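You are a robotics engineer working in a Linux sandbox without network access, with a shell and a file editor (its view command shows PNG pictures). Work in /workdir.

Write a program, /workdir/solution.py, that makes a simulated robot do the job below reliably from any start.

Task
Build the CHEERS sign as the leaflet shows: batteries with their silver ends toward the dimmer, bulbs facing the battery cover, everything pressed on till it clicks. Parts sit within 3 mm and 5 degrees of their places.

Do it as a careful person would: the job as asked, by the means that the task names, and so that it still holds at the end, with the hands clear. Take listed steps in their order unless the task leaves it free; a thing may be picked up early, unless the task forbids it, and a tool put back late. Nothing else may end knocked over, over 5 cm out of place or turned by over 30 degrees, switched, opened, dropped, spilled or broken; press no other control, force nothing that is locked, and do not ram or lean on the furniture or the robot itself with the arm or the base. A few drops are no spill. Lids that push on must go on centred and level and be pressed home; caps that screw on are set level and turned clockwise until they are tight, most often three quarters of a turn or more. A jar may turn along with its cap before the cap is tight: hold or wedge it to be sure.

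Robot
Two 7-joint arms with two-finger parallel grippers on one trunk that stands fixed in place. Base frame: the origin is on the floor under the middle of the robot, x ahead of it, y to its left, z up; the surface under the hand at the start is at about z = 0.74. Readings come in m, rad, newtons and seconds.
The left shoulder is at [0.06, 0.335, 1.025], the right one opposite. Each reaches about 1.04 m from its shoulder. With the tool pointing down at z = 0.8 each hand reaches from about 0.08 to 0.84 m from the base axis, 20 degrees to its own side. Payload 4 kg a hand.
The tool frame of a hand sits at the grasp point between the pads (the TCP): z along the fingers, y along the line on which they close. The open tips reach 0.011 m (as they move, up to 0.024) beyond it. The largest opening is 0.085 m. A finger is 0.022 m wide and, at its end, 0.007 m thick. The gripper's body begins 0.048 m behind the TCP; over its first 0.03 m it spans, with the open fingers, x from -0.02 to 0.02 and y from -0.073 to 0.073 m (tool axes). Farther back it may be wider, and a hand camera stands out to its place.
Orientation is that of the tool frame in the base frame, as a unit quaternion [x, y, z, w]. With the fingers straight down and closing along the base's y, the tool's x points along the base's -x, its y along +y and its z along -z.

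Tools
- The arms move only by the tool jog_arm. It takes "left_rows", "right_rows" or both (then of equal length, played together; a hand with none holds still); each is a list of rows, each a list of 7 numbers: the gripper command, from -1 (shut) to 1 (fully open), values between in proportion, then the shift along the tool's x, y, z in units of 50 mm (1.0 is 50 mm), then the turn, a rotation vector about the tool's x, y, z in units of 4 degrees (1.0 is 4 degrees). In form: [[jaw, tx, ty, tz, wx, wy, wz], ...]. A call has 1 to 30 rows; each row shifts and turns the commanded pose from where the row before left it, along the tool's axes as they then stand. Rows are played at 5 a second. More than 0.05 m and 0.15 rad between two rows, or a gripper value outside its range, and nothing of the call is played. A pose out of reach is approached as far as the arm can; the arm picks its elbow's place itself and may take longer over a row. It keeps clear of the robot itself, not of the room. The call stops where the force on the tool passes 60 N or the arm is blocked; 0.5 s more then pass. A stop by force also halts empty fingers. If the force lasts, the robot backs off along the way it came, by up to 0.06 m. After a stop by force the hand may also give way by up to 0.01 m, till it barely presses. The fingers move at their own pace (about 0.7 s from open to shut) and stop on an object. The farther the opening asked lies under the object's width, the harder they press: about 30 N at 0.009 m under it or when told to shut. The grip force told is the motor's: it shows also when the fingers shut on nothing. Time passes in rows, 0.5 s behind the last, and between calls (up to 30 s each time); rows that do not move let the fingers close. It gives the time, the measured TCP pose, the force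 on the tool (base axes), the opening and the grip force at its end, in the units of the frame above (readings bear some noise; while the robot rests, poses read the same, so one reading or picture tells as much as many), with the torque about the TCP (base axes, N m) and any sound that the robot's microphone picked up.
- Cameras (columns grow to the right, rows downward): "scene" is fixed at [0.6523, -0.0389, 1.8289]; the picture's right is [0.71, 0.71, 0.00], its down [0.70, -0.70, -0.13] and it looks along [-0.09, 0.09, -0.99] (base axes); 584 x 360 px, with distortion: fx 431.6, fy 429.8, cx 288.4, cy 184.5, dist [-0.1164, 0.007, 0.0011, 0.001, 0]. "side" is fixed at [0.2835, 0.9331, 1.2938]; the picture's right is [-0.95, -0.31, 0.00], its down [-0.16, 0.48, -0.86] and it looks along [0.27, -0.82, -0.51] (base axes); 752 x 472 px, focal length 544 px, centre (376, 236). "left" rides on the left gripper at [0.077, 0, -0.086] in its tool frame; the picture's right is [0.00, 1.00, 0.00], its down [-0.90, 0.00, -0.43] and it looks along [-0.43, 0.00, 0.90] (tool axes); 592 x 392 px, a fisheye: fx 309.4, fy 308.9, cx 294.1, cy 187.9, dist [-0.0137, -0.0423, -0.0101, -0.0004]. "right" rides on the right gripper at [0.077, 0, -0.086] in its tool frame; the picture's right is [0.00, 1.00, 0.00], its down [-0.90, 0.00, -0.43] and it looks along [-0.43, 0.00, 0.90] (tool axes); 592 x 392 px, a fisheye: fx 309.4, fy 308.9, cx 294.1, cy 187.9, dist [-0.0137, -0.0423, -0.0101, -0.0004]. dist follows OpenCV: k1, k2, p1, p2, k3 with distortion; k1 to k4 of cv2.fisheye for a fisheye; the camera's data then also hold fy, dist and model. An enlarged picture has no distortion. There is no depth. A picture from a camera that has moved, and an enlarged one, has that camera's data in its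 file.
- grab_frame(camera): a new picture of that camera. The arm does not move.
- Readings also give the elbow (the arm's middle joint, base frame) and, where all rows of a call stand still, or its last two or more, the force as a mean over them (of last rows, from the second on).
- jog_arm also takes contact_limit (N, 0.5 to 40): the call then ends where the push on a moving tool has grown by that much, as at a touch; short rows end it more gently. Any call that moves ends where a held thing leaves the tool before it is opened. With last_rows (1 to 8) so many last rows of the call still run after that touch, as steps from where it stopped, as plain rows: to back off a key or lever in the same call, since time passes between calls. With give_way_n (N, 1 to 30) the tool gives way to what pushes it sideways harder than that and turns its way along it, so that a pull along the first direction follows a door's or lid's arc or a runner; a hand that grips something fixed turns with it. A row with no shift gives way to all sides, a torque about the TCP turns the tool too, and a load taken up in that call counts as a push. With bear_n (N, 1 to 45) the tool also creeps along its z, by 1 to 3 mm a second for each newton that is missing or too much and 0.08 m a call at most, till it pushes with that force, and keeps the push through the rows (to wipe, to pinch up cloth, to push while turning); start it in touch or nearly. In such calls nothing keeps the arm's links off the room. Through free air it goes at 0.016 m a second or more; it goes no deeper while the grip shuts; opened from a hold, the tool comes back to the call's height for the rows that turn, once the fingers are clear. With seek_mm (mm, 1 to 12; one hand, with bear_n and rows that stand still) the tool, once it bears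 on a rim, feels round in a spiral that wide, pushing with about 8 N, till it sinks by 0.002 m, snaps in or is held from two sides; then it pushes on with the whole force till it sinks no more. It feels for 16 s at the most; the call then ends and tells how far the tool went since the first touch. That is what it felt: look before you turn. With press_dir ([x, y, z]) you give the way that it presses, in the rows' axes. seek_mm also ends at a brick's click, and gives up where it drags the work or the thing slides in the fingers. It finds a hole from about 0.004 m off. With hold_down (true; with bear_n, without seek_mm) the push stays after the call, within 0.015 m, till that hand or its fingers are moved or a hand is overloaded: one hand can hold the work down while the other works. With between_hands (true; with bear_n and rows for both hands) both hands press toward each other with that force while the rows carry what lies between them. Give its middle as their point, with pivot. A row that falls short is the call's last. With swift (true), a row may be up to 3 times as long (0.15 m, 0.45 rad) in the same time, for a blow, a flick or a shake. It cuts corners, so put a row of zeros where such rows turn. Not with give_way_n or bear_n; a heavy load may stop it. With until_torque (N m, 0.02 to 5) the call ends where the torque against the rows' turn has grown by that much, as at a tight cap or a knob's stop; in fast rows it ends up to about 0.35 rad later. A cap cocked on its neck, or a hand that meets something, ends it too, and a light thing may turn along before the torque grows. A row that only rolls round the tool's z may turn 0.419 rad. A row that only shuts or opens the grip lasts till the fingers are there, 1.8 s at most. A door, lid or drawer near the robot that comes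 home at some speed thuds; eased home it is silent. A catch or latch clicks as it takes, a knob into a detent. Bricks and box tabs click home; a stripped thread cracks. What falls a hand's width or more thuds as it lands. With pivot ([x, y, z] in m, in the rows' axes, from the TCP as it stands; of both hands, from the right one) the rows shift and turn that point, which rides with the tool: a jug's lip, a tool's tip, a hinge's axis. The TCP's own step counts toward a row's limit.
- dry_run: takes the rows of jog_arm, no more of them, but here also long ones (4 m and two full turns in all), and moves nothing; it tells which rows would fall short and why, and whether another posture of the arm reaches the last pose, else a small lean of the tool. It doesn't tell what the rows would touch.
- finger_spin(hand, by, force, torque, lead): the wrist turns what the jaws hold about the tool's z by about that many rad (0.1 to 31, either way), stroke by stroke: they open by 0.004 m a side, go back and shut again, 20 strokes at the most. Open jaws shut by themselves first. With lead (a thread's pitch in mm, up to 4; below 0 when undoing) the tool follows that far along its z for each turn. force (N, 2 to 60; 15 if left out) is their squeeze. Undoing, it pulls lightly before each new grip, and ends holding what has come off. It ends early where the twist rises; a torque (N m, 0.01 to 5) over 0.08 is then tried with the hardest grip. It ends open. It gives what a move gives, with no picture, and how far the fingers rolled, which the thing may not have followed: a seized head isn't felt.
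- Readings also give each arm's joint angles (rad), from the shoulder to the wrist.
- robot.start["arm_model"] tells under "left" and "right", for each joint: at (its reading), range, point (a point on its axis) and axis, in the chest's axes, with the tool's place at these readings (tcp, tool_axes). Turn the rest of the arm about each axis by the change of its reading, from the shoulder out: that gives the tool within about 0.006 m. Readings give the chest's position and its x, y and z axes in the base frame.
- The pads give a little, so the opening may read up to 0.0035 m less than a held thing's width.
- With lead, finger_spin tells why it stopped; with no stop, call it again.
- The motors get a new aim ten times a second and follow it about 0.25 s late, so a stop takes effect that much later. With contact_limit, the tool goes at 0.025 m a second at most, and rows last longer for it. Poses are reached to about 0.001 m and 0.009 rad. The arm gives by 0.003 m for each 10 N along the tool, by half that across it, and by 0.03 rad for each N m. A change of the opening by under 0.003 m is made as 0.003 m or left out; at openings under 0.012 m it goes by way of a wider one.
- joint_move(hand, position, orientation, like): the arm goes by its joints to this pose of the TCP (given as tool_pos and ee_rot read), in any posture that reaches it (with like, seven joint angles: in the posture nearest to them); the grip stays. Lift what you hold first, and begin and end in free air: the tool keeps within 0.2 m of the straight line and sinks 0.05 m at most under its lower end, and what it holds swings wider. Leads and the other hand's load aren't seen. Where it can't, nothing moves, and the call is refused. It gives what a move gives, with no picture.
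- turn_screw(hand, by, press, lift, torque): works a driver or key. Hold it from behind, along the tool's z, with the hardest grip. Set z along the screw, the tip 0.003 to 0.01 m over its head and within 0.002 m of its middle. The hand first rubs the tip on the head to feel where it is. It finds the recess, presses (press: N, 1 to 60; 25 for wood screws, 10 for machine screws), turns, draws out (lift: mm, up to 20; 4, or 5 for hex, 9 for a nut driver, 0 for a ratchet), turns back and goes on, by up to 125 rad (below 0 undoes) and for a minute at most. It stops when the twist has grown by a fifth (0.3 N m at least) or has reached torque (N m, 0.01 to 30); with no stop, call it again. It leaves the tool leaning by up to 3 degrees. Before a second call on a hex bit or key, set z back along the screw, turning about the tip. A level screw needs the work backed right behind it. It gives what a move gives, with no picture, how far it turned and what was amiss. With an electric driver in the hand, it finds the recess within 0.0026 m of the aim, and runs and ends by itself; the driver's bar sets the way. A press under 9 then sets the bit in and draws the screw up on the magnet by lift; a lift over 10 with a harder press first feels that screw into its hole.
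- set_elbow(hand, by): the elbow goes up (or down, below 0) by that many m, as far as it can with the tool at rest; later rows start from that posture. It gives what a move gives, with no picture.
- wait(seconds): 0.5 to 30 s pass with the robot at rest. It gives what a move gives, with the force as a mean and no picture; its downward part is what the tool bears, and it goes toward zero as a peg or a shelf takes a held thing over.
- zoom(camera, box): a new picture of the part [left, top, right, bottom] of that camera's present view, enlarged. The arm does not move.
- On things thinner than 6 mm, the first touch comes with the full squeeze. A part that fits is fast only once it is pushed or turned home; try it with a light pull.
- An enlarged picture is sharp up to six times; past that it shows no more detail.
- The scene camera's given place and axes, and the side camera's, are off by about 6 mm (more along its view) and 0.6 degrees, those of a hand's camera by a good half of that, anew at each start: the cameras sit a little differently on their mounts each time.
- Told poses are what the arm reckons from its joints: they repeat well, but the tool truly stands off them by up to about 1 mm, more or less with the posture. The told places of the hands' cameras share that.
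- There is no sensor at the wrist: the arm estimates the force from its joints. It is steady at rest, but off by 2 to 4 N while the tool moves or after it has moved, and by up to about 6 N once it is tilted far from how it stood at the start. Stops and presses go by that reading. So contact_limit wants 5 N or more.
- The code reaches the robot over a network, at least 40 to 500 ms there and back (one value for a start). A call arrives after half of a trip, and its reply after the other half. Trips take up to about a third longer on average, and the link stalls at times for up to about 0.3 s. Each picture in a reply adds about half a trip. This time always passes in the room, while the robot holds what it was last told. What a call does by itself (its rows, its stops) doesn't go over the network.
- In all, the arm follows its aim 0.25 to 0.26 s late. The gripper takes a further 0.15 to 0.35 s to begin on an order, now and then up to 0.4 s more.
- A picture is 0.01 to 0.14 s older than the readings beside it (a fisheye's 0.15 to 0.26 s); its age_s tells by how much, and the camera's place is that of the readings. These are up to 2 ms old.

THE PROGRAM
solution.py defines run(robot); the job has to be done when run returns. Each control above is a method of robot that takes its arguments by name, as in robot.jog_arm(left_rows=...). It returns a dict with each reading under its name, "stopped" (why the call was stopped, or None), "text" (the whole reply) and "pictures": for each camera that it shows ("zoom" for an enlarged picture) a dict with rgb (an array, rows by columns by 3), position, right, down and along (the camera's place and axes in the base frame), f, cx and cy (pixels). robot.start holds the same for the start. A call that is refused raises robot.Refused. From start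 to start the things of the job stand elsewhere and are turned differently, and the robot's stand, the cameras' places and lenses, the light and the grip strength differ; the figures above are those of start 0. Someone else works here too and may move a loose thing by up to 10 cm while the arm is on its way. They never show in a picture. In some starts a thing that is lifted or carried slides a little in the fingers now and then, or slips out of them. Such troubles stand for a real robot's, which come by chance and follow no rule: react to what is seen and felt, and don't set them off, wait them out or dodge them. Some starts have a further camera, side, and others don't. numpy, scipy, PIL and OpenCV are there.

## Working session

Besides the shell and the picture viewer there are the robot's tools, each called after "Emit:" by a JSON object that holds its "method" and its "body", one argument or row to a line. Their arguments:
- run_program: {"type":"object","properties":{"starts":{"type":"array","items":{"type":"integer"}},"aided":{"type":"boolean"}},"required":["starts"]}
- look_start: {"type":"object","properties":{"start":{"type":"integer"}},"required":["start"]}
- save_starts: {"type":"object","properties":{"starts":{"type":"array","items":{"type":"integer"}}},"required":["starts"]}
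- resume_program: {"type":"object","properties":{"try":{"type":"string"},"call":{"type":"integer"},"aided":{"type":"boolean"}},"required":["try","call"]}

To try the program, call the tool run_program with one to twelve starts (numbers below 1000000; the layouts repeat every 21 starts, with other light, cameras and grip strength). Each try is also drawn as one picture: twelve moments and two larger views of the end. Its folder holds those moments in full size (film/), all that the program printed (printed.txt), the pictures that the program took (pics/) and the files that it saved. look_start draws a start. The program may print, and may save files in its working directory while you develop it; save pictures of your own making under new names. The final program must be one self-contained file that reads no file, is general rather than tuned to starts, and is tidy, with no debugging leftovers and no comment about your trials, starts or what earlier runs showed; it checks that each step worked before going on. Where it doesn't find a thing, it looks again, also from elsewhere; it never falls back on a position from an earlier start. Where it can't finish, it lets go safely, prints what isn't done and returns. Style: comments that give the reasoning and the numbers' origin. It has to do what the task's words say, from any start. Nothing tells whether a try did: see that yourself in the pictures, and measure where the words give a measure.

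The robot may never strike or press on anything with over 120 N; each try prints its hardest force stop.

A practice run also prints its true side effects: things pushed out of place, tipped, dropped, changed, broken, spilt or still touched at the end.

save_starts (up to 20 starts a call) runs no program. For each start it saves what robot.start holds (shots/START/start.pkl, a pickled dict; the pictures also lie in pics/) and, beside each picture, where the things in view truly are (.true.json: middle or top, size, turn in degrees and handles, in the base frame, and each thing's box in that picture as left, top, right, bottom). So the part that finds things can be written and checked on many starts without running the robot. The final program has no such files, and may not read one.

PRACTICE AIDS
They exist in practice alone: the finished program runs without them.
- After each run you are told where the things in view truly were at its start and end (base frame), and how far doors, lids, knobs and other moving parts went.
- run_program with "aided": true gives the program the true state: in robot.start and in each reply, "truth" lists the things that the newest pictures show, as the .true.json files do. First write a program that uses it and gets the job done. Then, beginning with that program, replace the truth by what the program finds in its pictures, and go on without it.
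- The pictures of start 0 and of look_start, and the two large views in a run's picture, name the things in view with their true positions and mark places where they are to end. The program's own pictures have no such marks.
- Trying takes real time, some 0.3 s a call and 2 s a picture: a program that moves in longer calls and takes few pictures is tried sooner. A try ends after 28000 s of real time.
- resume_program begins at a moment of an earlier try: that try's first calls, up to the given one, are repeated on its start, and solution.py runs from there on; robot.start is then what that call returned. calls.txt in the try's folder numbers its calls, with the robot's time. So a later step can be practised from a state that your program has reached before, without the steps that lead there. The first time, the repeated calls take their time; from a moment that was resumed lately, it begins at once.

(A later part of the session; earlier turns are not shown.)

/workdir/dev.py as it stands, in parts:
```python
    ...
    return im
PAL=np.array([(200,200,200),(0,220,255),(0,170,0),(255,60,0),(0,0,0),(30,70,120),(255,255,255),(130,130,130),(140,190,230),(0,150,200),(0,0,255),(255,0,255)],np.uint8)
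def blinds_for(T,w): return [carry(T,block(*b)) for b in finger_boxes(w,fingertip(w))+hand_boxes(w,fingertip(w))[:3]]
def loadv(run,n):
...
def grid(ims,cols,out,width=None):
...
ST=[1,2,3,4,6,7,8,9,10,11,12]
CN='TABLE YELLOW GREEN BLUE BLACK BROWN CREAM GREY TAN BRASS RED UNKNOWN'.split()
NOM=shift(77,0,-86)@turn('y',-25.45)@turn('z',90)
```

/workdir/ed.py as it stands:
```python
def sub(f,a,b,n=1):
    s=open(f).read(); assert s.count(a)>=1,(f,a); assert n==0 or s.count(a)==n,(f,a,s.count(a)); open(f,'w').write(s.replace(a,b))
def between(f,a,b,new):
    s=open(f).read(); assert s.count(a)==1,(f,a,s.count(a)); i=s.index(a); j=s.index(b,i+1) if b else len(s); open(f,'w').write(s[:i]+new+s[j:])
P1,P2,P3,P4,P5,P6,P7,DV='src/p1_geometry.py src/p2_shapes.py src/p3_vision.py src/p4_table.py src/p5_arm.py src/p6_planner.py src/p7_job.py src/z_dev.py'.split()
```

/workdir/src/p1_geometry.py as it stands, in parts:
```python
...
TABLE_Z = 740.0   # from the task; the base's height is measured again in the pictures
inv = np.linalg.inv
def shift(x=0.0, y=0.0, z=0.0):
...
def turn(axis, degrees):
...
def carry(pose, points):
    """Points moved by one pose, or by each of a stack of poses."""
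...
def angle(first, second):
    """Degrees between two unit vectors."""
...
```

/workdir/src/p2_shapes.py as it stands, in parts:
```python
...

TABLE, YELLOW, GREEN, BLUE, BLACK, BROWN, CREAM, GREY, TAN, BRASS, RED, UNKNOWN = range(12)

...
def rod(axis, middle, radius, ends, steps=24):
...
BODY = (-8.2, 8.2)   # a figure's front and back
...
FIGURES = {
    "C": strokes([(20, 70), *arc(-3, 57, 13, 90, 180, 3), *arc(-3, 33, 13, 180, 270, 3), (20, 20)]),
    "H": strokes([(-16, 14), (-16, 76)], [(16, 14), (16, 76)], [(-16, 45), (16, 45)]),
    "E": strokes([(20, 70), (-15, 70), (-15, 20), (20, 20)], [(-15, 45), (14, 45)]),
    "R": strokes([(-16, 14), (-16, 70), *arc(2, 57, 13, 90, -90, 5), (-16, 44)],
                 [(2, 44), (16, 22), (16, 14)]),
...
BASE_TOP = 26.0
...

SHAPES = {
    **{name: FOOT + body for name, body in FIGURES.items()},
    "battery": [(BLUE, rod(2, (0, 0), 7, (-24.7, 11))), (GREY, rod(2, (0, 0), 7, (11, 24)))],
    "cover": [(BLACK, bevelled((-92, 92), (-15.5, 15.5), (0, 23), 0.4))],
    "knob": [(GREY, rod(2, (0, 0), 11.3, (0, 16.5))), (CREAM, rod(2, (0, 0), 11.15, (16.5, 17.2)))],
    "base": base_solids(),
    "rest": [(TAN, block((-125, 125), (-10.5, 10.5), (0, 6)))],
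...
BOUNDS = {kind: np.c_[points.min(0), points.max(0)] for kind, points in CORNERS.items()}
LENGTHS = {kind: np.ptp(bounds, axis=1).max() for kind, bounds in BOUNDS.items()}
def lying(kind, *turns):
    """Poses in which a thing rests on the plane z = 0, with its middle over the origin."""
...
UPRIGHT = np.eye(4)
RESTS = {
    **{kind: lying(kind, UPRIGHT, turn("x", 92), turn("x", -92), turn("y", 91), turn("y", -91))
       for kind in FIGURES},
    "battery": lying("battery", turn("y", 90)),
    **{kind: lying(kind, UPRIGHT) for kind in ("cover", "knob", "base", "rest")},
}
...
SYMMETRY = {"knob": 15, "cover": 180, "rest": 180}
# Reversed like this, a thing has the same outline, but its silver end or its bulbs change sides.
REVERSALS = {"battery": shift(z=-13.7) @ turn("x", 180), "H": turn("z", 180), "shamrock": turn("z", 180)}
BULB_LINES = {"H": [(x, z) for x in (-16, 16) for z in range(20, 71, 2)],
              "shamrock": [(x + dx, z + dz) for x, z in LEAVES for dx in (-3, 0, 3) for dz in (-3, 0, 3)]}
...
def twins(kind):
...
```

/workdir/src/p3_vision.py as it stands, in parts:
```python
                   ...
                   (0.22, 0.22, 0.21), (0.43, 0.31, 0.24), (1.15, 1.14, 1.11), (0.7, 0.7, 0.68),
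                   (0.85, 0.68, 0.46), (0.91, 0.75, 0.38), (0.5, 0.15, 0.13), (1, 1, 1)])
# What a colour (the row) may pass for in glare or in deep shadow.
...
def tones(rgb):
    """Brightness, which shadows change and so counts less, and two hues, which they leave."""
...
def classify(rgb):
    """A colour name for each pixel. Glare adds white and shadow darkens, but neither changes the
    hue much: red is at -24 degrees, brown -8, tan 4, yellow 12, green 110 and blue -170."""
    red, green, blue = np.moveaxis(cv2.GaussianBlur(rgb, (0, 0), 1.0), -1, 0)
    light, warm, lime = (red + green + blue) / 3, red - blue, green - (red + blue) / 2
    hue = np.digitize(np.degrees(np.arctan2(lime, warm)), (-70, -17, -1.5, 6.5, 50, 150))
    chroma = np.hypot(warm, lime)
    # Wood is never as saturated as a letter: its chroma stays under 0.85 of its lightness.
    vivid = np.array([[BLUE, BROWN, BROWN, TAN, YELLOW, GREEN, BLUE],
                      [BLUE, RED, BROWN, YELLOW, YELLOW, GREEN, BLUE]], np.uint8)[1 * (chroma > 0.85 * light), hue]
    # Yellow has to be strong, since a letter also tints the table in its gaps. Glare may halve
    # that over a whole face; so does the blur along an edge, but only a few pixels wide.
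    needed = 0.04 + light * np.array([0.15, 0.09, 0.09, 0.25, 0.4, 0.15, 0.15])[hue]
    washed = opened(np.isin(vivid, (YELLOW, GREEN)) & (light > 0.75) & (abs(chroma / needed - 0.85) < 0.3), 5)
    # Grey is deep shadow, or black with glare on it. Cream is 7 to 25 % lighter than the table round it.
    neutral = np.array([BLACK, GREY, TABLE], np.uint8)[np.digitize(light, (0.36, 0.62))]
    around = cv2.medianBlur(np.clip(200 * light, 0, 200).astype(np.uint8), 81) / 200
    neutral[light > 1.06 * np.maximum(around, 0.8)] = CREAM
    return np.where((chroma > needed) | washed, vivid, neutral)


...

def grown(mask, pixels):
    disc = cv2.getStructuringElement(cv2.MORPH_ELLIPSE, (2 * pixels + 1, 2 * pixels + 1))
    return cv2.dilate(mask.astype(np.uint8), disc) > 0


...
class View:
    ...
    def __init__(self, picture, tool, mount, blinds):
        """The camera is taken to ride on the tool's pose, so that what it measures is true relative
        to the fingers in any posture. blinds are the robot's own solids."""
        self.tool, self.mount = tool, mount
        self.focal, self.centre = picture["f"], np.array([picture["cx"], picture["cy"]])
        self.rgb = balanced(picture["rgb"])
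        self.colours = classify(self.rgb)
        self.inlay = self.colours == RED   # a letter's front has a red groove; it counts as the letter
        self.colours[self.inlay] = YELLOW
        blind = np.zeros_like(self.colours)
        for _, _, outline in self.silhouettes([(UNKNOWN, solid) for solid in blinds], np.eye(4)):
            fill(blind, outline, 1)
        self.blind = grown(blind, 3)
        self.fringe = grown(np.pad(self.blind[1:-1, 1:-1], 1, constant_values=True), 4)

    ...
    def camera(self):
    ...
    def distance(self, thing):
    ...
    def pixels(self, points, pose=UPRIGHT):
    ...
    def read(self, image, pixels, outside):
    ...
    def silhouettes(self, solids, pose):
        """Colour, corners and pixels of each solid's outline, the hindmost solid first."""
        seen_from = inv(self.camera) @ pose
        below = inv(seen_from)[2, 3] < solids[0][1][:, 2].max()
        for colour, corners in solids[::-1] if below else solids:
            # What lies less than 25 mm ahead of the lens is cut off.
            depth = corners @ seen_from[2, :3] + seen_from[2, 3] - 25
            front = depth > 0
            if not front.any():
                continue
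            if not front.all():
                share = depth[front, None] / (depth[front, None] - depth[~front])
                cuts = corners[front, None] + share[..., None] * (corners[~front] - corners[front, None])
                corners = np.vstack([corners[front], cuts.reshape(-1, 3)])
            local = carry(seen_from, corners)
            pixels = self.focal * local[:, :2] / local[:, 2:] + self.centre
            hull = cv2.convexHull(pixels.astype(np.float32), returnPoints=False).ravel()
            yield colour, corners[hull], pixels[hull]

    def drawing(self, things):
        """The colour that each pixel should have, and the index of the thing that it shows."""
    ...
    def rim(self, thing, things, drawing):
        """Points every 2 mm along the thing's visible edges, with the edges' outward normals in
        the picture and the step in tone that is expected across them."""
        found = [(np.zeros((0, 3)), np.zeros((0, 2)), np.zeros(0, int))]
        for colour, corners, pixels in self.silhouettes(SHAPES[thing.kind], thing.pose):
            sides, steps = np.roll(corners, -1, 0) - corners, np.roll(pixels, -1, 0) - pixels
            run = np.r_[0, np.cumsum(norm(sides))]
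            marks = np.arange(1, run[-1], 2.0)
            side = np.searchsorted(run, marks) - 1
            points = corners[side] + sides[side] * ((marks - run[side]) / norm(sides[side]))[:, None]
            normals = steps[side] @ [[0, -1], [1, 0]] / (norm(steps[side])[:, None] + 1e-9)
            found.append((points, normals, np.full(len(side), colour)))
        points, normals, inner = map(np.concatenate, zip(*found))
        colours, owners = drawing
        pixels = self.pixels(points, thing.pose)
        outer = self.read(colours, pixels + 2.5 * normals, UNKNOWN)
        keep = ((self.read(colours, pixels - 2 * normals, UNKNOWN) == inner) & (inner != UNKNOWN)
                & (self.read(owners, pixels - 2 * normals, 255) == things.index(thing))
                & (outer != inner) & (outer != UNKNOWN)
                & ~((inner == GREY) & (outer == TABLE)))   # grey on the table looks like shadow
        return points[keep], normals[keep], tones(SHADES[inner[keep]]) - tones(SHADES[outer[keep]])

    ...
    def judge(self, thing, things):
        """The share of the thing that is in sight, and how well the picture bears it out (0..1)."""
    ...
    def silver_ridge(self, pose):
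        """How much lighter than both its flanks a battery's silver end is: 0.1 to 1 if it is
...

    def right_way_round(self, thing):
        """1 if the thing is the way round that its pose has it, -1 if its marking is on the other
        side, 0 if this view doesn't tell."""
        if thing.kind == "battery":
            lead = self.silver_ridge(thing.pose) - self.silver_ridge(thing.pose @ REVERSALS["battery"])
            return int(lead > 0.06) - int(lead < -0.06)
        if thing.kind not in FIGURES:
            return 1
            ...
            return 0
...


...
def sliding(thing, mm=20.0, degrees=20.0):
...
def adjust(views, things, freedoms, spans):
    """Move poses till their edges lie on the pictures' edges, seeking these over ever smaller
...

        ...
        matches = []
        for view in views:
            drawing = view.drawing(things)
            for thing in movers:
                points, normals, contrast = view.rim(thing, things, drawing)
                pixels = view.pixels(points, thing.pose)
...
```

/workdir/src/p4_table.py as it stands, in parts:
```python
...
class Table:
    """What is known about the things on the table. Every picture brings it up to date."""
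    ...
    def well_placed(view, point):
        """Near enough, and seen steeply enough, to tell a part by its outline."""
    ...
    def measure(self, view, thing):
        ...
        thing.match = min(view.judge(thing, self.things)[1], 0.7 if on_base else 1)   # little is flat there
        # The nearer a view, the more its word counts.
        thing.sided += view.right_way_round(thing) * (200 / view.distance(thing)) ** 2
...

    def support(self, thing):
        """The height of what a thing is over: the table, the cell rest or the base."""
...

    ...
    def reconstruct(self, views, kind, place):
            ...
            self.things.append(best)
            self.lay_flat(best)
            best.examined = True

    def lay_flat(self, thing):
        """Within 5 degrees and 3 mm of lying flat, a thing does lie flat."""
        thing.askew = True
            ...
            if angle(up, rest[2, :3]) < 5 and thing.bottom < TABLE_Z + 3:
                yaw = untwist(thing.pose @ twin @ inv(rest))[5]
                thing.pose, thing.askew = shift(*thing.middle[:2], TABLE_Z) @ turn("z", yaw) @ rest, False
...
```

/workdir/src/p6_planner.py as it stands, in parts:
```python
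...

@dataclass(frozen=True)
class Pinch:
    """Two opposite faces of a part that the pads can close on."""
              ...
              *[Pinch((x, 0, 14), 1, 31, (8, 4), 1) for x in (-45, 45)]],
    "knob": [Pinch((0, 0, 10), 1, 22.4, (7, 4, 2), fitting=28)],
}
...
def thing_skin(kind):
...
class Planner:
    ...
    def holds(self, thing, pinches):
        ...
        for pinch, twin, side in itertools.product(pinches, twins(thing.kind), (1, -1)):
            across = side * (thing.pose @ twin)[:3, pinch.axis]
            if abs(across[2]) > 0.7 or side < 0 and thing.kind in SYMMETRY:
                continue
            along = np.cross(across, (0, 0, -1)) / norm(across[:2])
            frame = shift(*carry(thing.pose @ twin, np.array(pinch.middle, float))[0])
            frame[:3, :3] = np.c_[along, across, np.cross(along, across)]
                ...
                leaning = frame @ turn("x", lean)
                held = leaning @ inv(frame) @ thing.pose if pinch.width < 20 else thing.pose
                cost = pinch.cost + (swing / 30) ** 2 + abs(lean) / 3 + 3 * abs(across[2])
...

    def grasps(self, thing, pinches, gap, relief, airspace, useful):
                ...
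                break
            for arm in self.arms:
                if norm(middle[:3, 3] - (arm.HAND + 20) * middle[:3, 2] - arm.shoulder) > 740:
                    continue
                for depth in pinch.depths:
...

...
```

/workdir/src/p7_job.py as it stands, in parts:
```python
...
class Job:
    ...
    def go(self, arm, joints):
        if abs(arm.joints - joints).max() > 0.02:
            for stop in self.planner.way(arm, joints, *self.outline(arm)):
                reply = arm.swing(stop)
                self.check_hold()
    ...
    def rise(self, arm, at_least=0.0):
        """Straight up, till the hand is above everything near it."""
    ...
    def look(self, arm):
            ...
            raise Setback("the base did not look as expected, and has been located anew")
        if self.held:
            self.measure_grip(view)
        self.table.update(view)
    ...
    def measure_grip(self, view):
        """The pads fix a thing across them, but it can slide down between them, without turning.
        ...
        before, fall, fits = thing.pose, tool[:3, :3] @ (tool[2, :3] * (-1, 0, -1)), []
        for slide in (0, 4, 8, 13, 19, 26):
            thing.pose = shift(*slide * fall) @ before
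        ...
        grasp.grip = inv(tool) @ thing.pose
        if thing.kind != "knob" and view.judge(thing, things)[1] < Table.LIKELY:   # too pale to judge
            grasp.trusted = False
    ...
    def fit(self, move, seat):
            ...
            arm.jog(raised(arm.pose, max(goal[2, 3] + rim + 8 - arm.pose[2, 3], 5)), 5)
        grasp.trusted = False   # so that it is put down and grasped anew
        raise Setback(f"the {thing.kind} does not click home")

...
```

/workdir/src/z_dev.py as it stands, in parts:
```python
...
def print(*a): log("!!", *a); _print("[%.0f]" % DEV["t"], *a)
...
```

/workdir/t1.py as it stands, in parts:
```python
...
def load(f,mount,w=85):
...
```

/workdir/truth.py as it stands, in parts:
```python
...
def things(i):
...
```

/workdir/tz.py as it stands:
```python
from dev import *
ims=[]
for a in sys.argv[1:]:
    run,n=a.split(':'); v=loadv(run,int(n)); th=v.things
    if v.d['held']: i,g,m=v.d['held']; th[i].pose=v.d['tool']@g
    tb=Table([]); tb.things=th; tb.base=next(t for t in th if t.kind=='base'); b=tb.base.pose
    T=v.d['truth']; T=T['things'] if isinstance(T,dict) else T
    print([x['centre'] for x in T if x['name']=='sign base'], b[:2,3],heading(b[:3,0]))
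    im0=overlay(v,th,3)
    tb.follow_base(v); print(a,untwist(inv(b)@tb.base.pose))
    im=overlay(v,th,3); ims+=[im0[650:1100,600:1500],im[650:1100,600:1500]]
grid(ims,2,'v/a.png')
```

View /workdir/v/a.png

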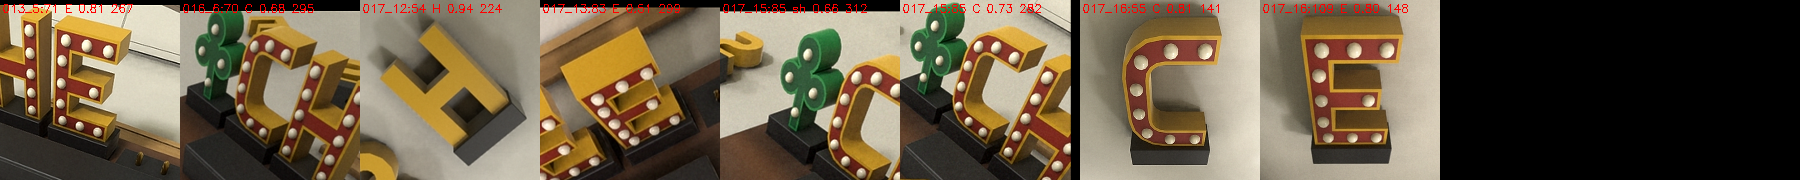

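```bash
cd /workdir && export OMP_NUM_THREADS=1 && cat > fr2.py <<'E'
from dev import *
items=pickle.load(open('faces.pkl','rb'))
L=dict(BULB_LINES); L['E']=[(-15,z) for z in range(20,71,2)]; L['C']=[(-16,z) for z in range(32,59,2)]
def spots(v,kind,pose,facing):
    face=np.array([(x,BODY[int(facing<0)],z) for x,z in L[kind]])
    w=cv2.GaussianBlur(v.rgb.min(2),(0,0),1)
    W=[v.read(np.where(v.blind,np.nan,w),v.pixels(face+(0,0,dz),pose),np.nan) for dz in (0,-5.5,5.5)]
    p=1-np.maximum(W[1],W[2])/W[0]
    return np.isnan(p).mean(),np.nanpercentile(p,90) if np.isfinite(p).any() else np.nan
res=[]
for run,n,i,k,fa,ds,px in items:
    if (k in BULB_LINES or fa>0 and k in L) and abs(fa)>.6:
        v=loadv(run,n); t=v.things[i]; adjust([v],v.things,[sliding(t)],(6,3,1.5,1)); m=v.judge(t,v.things)[1]
        h,p=spots(v,k,t.pose,fa)
        if h<.3 and m>.55: res.append((p,run,n,k,round(fa,2),round(ds),round(m,2)))
res.sort(reverse=True)
for r in res[:16]: print('%.2f'%r[0],*r[1:])
print(len(res),np.percentile([r[0] for r in res],[10,50,90]))
E
python fr2.py; cat > fr3.py <<'E'
from dev import *
from tg import truth_of
ims=[]
for run,kind,ns,ref in (('017_start16','C',range(44,56),55),('017_start16','E',range(83,110),109)):
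    t=[t for t in loadv(run,ref).things if t.kind==kind and t.pose[2,1]<-.9][0]
    for n in ns:
        v=loadv(run,n); px=v.pixels(thing_skin(kind),t.pose)
        if px.min()<0 or px.max()>590 or v.read(v.blind,px,True).mean()>.3 or not Table.well_placed(v,t.middle): continue
        rgb=cv2.GaussianBlur(v.rgb,(0,0),1.0); line=np.array([(-15.5+dx,-8.2,z) for z in range(33,58) for dx in (-3,3)])
        c=v.read(rgb[...,0],v.pixels(line,t.pose),0),v.read(rgb[...,1],v.pixels(line,t.pose),0),v.read(rgb[...,2],v.pixels(line,t.pose),0)
        r,g,b=c; l=(r+g+b)/3; k=l<np.percentile(l,40); hue=np.degrees(np.arctan2(g-(r+b)/2,r-b)); ch=np.hypot(r-b,g-(r+b)/2)
        print(n,kind,'d %.0f hue %.0f light %.2f chroma/l %.2f'%(v.distance(t),np.median(hue[k]),np.median(l[k]),np.median((ch/l)[k])),'%.2f %.2f'%v.judge(t,[t]))
        c=px.mean(0); s=np.ptp(px,axis=0).max()*.65; M=np.array([[100/s,0,100-100/s*c[0]],[0,100/s,100-100/s*c[1]]])
        ims+=[cv2.warpAffine(v.raw,M,(200,200),flags=cv2.INTER_CUBIC)[:,:,::-1],cv2.warpAffine(PAL[v.colours],M,(200,200),flags=cv2.INTER_NEAREST)]
grid(ims,8,'v/a.png')
E
python fr3.py
```

```text
0.79 013_start5 71 E 0.81 267 0.75
0.74 017_start15 85 shamrock 0.66 313 0.87
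0.73 017_start15 85 C 0.73 282 0.77
0.72 016_start6 70 C 0.68 296 0.77
0.70 017_start16 109 E 0.8 149 0.77
0.68 017_start16 55 C 0.81 142 0.74
0.06 017_start17 111 H -0.93 437 0.92
0.04 017_start15 62 H -0.97 178 0.95
0.04 017_start17 147 H -0.94 242 0.81
0.04 017_start17 72 H -0.93 436 0.92
0.04 017_start17 12 H -0.93 438 0.92
0.04 017_start17 130 H -0.99 332 0.92
0.04 017_start17 213 H -0.92 438 0.91
0.04 017_start15 39 shamrock -0.8 149 0.93
0.03 017_start15 64 H -0.8 150 0.95
0.03 017_start17 118 H -0.96 255 0.93
191 [-0.    0.01  0.03]
44 C d 330 hue -20 light 0.42 chroma/l 1.13 1.00 0.69
45 C d 386 hue -15 light 0.38 chroma/l 1.18 0.85 0.72
52 C d 258 hue -19 light 0.40 chroma/l 1.13 0.76 0.66
53 C d 243 hue -19 light 0.45 chroma/l 0.89 1.00 0.61
55 C d 146 hue -20 light 0.33 chroma/l 0.98 1.00 0.74
83 E d 326 hue -17 light 0.40 chroma/l 1.26 1.00 0.65
84 E d 384 hue -19 light 0.40 chroma/l 1.18 1.00 0.68
88 E d 441 hue -15 light 0.41 chroma/l 1.23 1.00 0.66
89 E d 448 hue -17 light 0.46 chroma/l 0.86 1.00 0.56
100 E d 341 hue -16 light 0.40 chroma/l 1.16 1.00 0.65
101 E d 368 hue -15 light 0.48 chroma/l 0.79 1.00 0.55
106 E d 261 hue -17 light 0.55 chroma/l 0.62 1.00 0.51
107 E d 245 hue -21 light 0.41 chroma/l 1.18 1.00 0.72
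108 E d 250 hue -22 light 0.43 chroma/l 1.12 1.00 0.66
109 E d 153 hue -14 light 0.36 chroma/l 1.11 1.00 0.73
```

View /workdir/v/a.png

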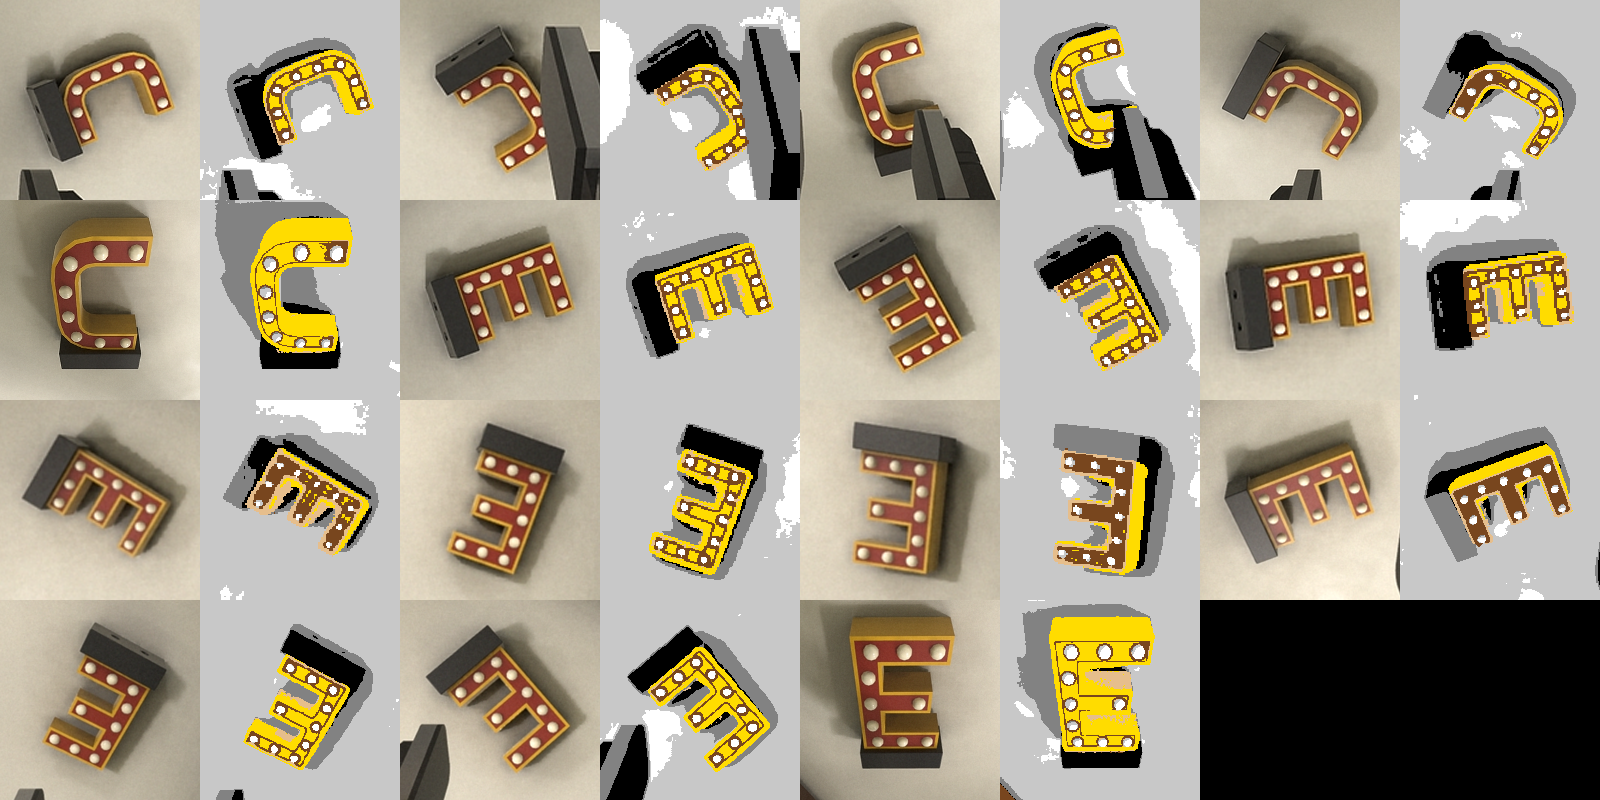

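```bash
cd /workdir && export OMP_NUM_THREADS=1 && cat > wd.py <<'E'
from dev import *
import os
rng=np.random.default_rng(0)
for d_ in sorted(glob.glob('runs/01[2-7]_*')):
    run=os.path.basename(d_); N=len(glob.glob(d_+'/v*.pkl')); out=[]
    if N<30: continue
    for n in rng.choice(np.arange(9,N),14,replace=False):
        v=loadv(run,n); c,o=v.drawing(v.things); m=cv2.erode((c==BROWN).astype(np.uint8),np.ones((13,13)))>0
        m&=~grown(np.isin(v.colours,(YELLOW,GREEN,BLUE)),6)
        if m.sum()<3000: continue
        r,g,b=np.moveaxis(cv2.GaussianBlur(v.rgb,(0,0),1.0),-1,0); ch=np.hypot(r-b,g-(r+b)/2)[m]
        out.append(np.percentile(ch,(50,99)))
    print(run,np.median(out,0),np.max(out,0),end=' | ')
E
python wd.py
```

```text
012_start0 [0.13 0.22] [0.22 0.28] | 013_start0 [0.14 0.24] [0.22 0.26] | 013_start1 [0.14 0.22] [0.19 0.24] | 013_start2 [0.15 0.23] [0.19 0.27] | 013_start3 [0.17 0.24] [0.2  0.25] | 013_start4 [0.13 0.21] [0.22 0.25] | 013_start5 [0.17 0.23] [0.2  0.28] | 016_start10 [0.14 0.23] [0.2  0.25] | 016_start11 [0.16 0.23] [0.19 0.25] | 016_start6 [0.12 0.22] [0.17 0.25] | 016_start7 [0.15 0.22] [0.19 0.26] | 016_start8 [0.15 0.22] [0.2  0.26] | 016_start9 [0.15 0.22] [0.19 0.25] | 017_start12 [0.12 0.18] [0.14 0.19] | 017_start13 [0.1 0.2] [0.18 0.24] | 017_start14 [0.15 0.23] [0.19 0.27] | 017_start15 [0.14 0.23] [0.18 0.25] | 017_start16 [0.15 0.24] [0.19 0.25] | 017_start17 [0.16 0.22] [0.2  0.26] | 
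```

```bash
cd /workdir && cp -r src src_017 && cat > /tmp/e1.py <<'E'
import sys; sys.path.insert(0,'/workdir')
from ed import *
# colours
sub(P2,"TABLE, YELLOW, GREEN, BLUE, BLACK, BROWN, CREAM, GREY, TAN, BRASS, RED, UNKNOWN = range(12)","TABLE, YELLOW, GREEN, BLUE, BLACK, BROWN, CREAM, GREY, TAN, BRASS, UNKNOWN = range(11)")
sub(P3,"(0.91, 0.75, 0.38), (0.5, 0.15, 0.13), (1, 1, 1)])","(0.91, 0.75, 0.38), (1, 1, 1)])")
between(P3,"    # Wood is never as saturated","    # Yellow has to be strong",'''    vivid = np.array([BLUE, BROWN, BROWN, TAN, YELLOW, GREEN, BLUE], np.uint8)[hue]
    # Wood is never as saturated as a letter: its chroma stays under 0.85 of its lightness. The red
    # groove in a letter's front counts as the letter; it has a chroma over 0.34, dark wood under 0.28.
    vivid[np.isin(hue, (1, 3)) & (chroma > 0.85 * light) | (vivid == BROWN) & (chroma > 0.31)] = YELLOW
''')
sub(P3,'''def grown(mask''','''def plugged(mask, area):
    """A mask with its holes filled, up to an area in pixels."""
    _, labels, stats, _ = cv2.connectedComponentsWithStats((~mask).astype(np.uint8), connectivity=4)
    return mask | (stats[labels, cv2.CC_STAT_AREA] < area)


def grown(mask''')
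between(P3,"        self.inlay = self.colours == RED","        blind = np.zeros_like",'''        for colour in (YELLOW, GREEN):   # a bulb covers some 50 mm2, and counts as its figure
            bulb = 70 * (self.focal / (self.camera[2, 3] - TABLE_Z)) ** 2
            self.colours[plugged(self.colours == colour, bulb)] = colour
''')
between(P3,"    def right_way_round","@dataclass\nclass Freedom",'''    def whiteness(self, points, pose):
        image = np.where(self.blind, np.nan, cv2.GaussianBlur(self.rgb.min(2), (0, 0), 1) + 0.01)
        return self.read(image, self.pixels(points, pose), np.nan)

    def right_way_round(self, thing):
        """1 if the thing is the way round that its pose has it, -1 if its marking is on the other
        side, 0 if this view doesn't tell."""
        if thing.kind == "battery":
            lead = self.silver_ridge(thing.pose) - self.silver_ridge(thing.pose @ REVERSALS["battery"])
            return int(lead > 0.06) - int(lead < -0.06)
        if thing.kind not in (*FIGURES, "knob"):
            return 1
        eye = (self.camera[:3, 3] - thing.middle) @ thing.pose[:3, :3] / self.distance(thing)
        if thing.kind == "knob":
            # Its top is plain, while the shaft's hole makes the middle of its underside dark.
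            end = [BOUNDS["knob"][2, int(eye[2] > 0)]]
            middle, ring = (self.whiteness(rod(2, (0, 0), radius, end), thing.pose) for radius in (1.5, 7.5))
            shade = np.percentile(middle, 25) / np.median(ring)
            return int(np.sign(eye[2])) * (abs(eye[2]) > 0.45) * (int(shade > 0.9) - int(shade < 0.75))
        # Seen from more than 50 degrees aside, a letter's thickness hides its gaps.
        if abs(eye[1]) < 0.65 or thing.kind not in BULB_LINES:
            return int(abs(eye[1]) >= 0.65)
        # A bulb is three times as white as the face above and below it. Glare on a plain back is smooth.
        face = np.array([(x, BODY[int(eye[1] > 0)], z) for x, z in BULB_LINES[thing.kind]])
        spot, above, below = (self.whiteness(face + (0, 0, dz), thing.pose) for dz in (0, 5.5, -5.5))
        peaks = spot / np.maximum(above, below)
        if np.isnan(peaks).mean() > 0.3:
            return 0
        dotted = np.nanpercentile(peaks, 90)
        return -int(np.sign(eye[1])) * (int(dotted > 1.7) - int(dotted < 1.15))


''')
sub(P3,'''        return points[keep], normals[keep], tones(''','''        if thing.kind == "base":
            # A side that is seen within 20 degrees of edge-on mirrors the table, and hides its lower edge.
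            side = ((pixels - self.pixels(points + (0, 0, BASE_TOP), thing.pose)) * normals).sum(1)
            keep &= (points[:, 2] > 2) | (side * self.distance(thing) > 9 * self.focal)
        return points[keep], normals[keep], tones(''')
# knob
sub(P2,'''    "knob": [(GREY, rod(2, (0, 0), 11.3, (0, 16.5))), (CREAM, rod(2, (0, 0), 11.15, (16.5, 17.2)))],
''','''    "knob": [(GREY, KNOB), *[(CREAM, face) for face in KNOB_FACES]],
''')
sub(P2,'''SHAPES = {
''','''# The knob is cream all over, but only its faces that look up are lighter than the table.
KNOB = rod(2, (0, 0), 11.2, (0, 17.2))
KNOB_FACES = [KNOB[:24], KNOB[24:], *[KNOB[[i, (i + 1) % 24, i + 24, (i + 1) % 24 + 24]] for i in range(24)]]

SHAPES = {
''')
sub(P2,'''    **{kind: lying(kind, UPRIGHT) for kind in ("cover", "knob", "base", "rest")},''','''    "knob": lying("knob", UPRIGHT, turn("y", 90)),
    **{kind: lying(kind, UPRIGHT) for kind in ("cover", "base", "rest")},''')
between(P2,"# Reversed like this","BULB_LINES",'''# Reversed like this, a thing has the same outline, but its silver end, hole or bulbs change sides.
REVERSALS = {"battery": shift(z=-13.7) @ turn("x", 180), "knob": shift(z=17.2) @ turn("y", 180),
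             "H": turn("z", 180), "shamrock": turn("z", 180)}
''')
sub(P3,'''        below = inv(seen_from)[2, 3] < solids[0][1][:, 2].max()
        for colour, corners in solids[::-1] if below else solids:
''','''        if solids[-1][0] == CREAM:
            solids = [(colour, corners) for colour, corners in solids
                      if colour != CREAM or (corners.mean(0) - KNOB.mean(0)) @ pose[2, :3] > 3]
        elif inv(seen_from)[2, 3] < solids[0][1][:, 2].max():
            solids = solids[::-1]
        for colour, corners in solids:
''')
sub(P6,'''    "knob": [Pinch((0, 0, 10), 1, 22.4, (7, 4, 2), fitting=28)],''','''    "knob": [Pinch((0, 0, 10), 1, 22.4, (7, 4, 2), fitting=28),
             *[Pinch((0, 0, z), 1, 22.4, (3, 1.5), 1) for z in (4, 13)]],   # to turn it over''')
sub(P6,'''            across = side * (thing.pose @ twin)[:3, pinch.axis]
''','''            pose = thing.pose @ twin
            across = side * pose[:3, pinch.axis]
''')
sub(P6,"carry(thing.pose @ twin, np.array(pinch.middle, float))","carry(pose, np.array(pinch.middle, float))")
sub(P6,"held = leaning @ inv(frame) @ thing.pose if pinch.width < 20 else thing.pose","held = leaning @ inv(frame) @ pose if pinch.width < 20 else pose")
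# table
between(P4,"        # The nearer a view, the more its word counts.","    def support",'''        self.tell_side(view, thing)

    @staticmethod
    def tell_side(view, thing):
        """The views vote on which way round a thing is; the nearer one is, the more it counts."""
        thing.sided += view.right_way_round(thing) * (200 / view.distance(thing)) ** 2
        if thing.sided < 0:
            thing.pose, thing.sided = thing.pose @ REVERSALS[thing.kind], -thing.sided

''')
sub(P4,'''            self.lay_flat(best)
''','''            for view in views:
                self.tell_side(view, best)
            self.lay_flat(best)
''')
between(P4,'''        """Within 5 degrees and 3 mm''',"                yaw = untwist",'''        """Within 3 mm at its ends, or 5 degrees, of lying flat, a thing does lie flat."""
        thing.askew, tolerance = True, max(5, np.degrees(6 / LENGTHS[thing.kind]))
        for rest, twin in itertools.product(RESTS[thing.kind], twins(thing.kind)):
            up = (thing.pose @ twin)[2, :3]
            if angle(up, rest[2, :3]) < tolerance and thing.bottom < TABLE_Z + 3:
''')
# job
sub(P7,'''        if abs(arm.joints - joints).max() > 0.02:
            for stop''','''        if abs(arm.joints - joints).max() > 0.02:
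            self.rise(arm)
            for stop''')
sub(P7,'''        for arm in self.arms:
            self.rise(arm)
            self.go(arm, Planner.PARKED)''','''        for arm in self.arms:
            self.go(arm, Planner.PARKED)''')
sub(P7,"        if self.held:\n            self.measure_grip(view)","        if self.held and self.held.thing.kind != \"knob\":   # which is too pale to be made out there\n            self.measure_grip(view)")
sub(P7,'''if thing.kind != "knob" and view.judge(thing, things)[1] < Table.LIKELY:   # too pale to judge''','''if view.judge(thing, things)[1] < Table.LIKELY:''')
sub(P7,"(0, 4, 8, 13, 19, 26)","(0, 4, 8, 13, 19, 26, 33, 40)")
sub(P7,'''        grasp.trusted = False   # so that it is put down and grasped anew
''','''        grasp.trusted, thing.sided = False, 0   # so that it is put down, looked at and grasped anew
''')
E
python /tmp/e1.py && sed -i "s/TAN BRASS RED UNKNOWN/TAN BRASS UNKNOWN/; s/(0,150,200),(0,0,255),(255,0,255)/(0,150,200),(255,0,255)/" dev.py && export OMP_NUM_THREADS=1 && python fr3.py && python tz.py 017_start15:103 017_start15:104 017_start16:141 && python fr3.py >/dev/null
```

```text
44 C d 330 hue -20 light 0.42 chroma/l 1.13 1.00 0.89
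45 C d 386 hue -15 light 0.38 chroma/l 1.18 0.85 0.83
52 C d 258 hue -19 light 0.40 chroma/l 1.13 0.76 0.91
53 C d 243 hue -19 light 0.45 chroma/l 0.89 1.00 0.81
55 C d 146 hue -20 light 0.33 chroma/l 0.98 1.00 0.93
83 E d 326 hue -17 light 0.40 chroma/l 1.26 1.00 0.88
84 E d 384 hue -19 light 0.40 chroma/l 1.18 1.00 0.84
88 E d 441 hue -15 light 0.41 chroma/l 1.23 1.00 0.81
89 E d 448 hue -17 light 0.46 chroma/l 0.86 1.00 0.73
100 E d 341 hue -16 light 0.40 chroma/l 1.16 1.00 0.89
101 E d 368 hue -15 light 0.48 chroma/l 0.79 1.00 0.75
106 E d 261 hue -17 light 0.55 chroma/l 0.62 1.00 0.74
107 E d 245 hue -21 light 0.41 chroma/l 1.18 1.00 0.93
108 E d 250 hue -22 light 0.43 chroma/l 1.12 1.00 0.93
109 E d 153 hue -14 light 0.36 chroma/l 1.11 1.00 0.85
[[0.555, 0.1, 0.762]] [555.13 101.04] -89.78170119806926
017_start15:103 [ 0.59 -0.18  0.    0.    0.    0.08]
[[0.555, 0.1, 0.762]] [554.8  102.31] -89.63007374383704
017_start15:104 [ 1.77  0.62  0.    0.    0.   -0.18]
[[0.605, 0.15, 0.762]] [605.02 150.27] -89.96105064209395
017_start16:141 [ 0.47  0.47  0.    0.    0.   -0.16]
```

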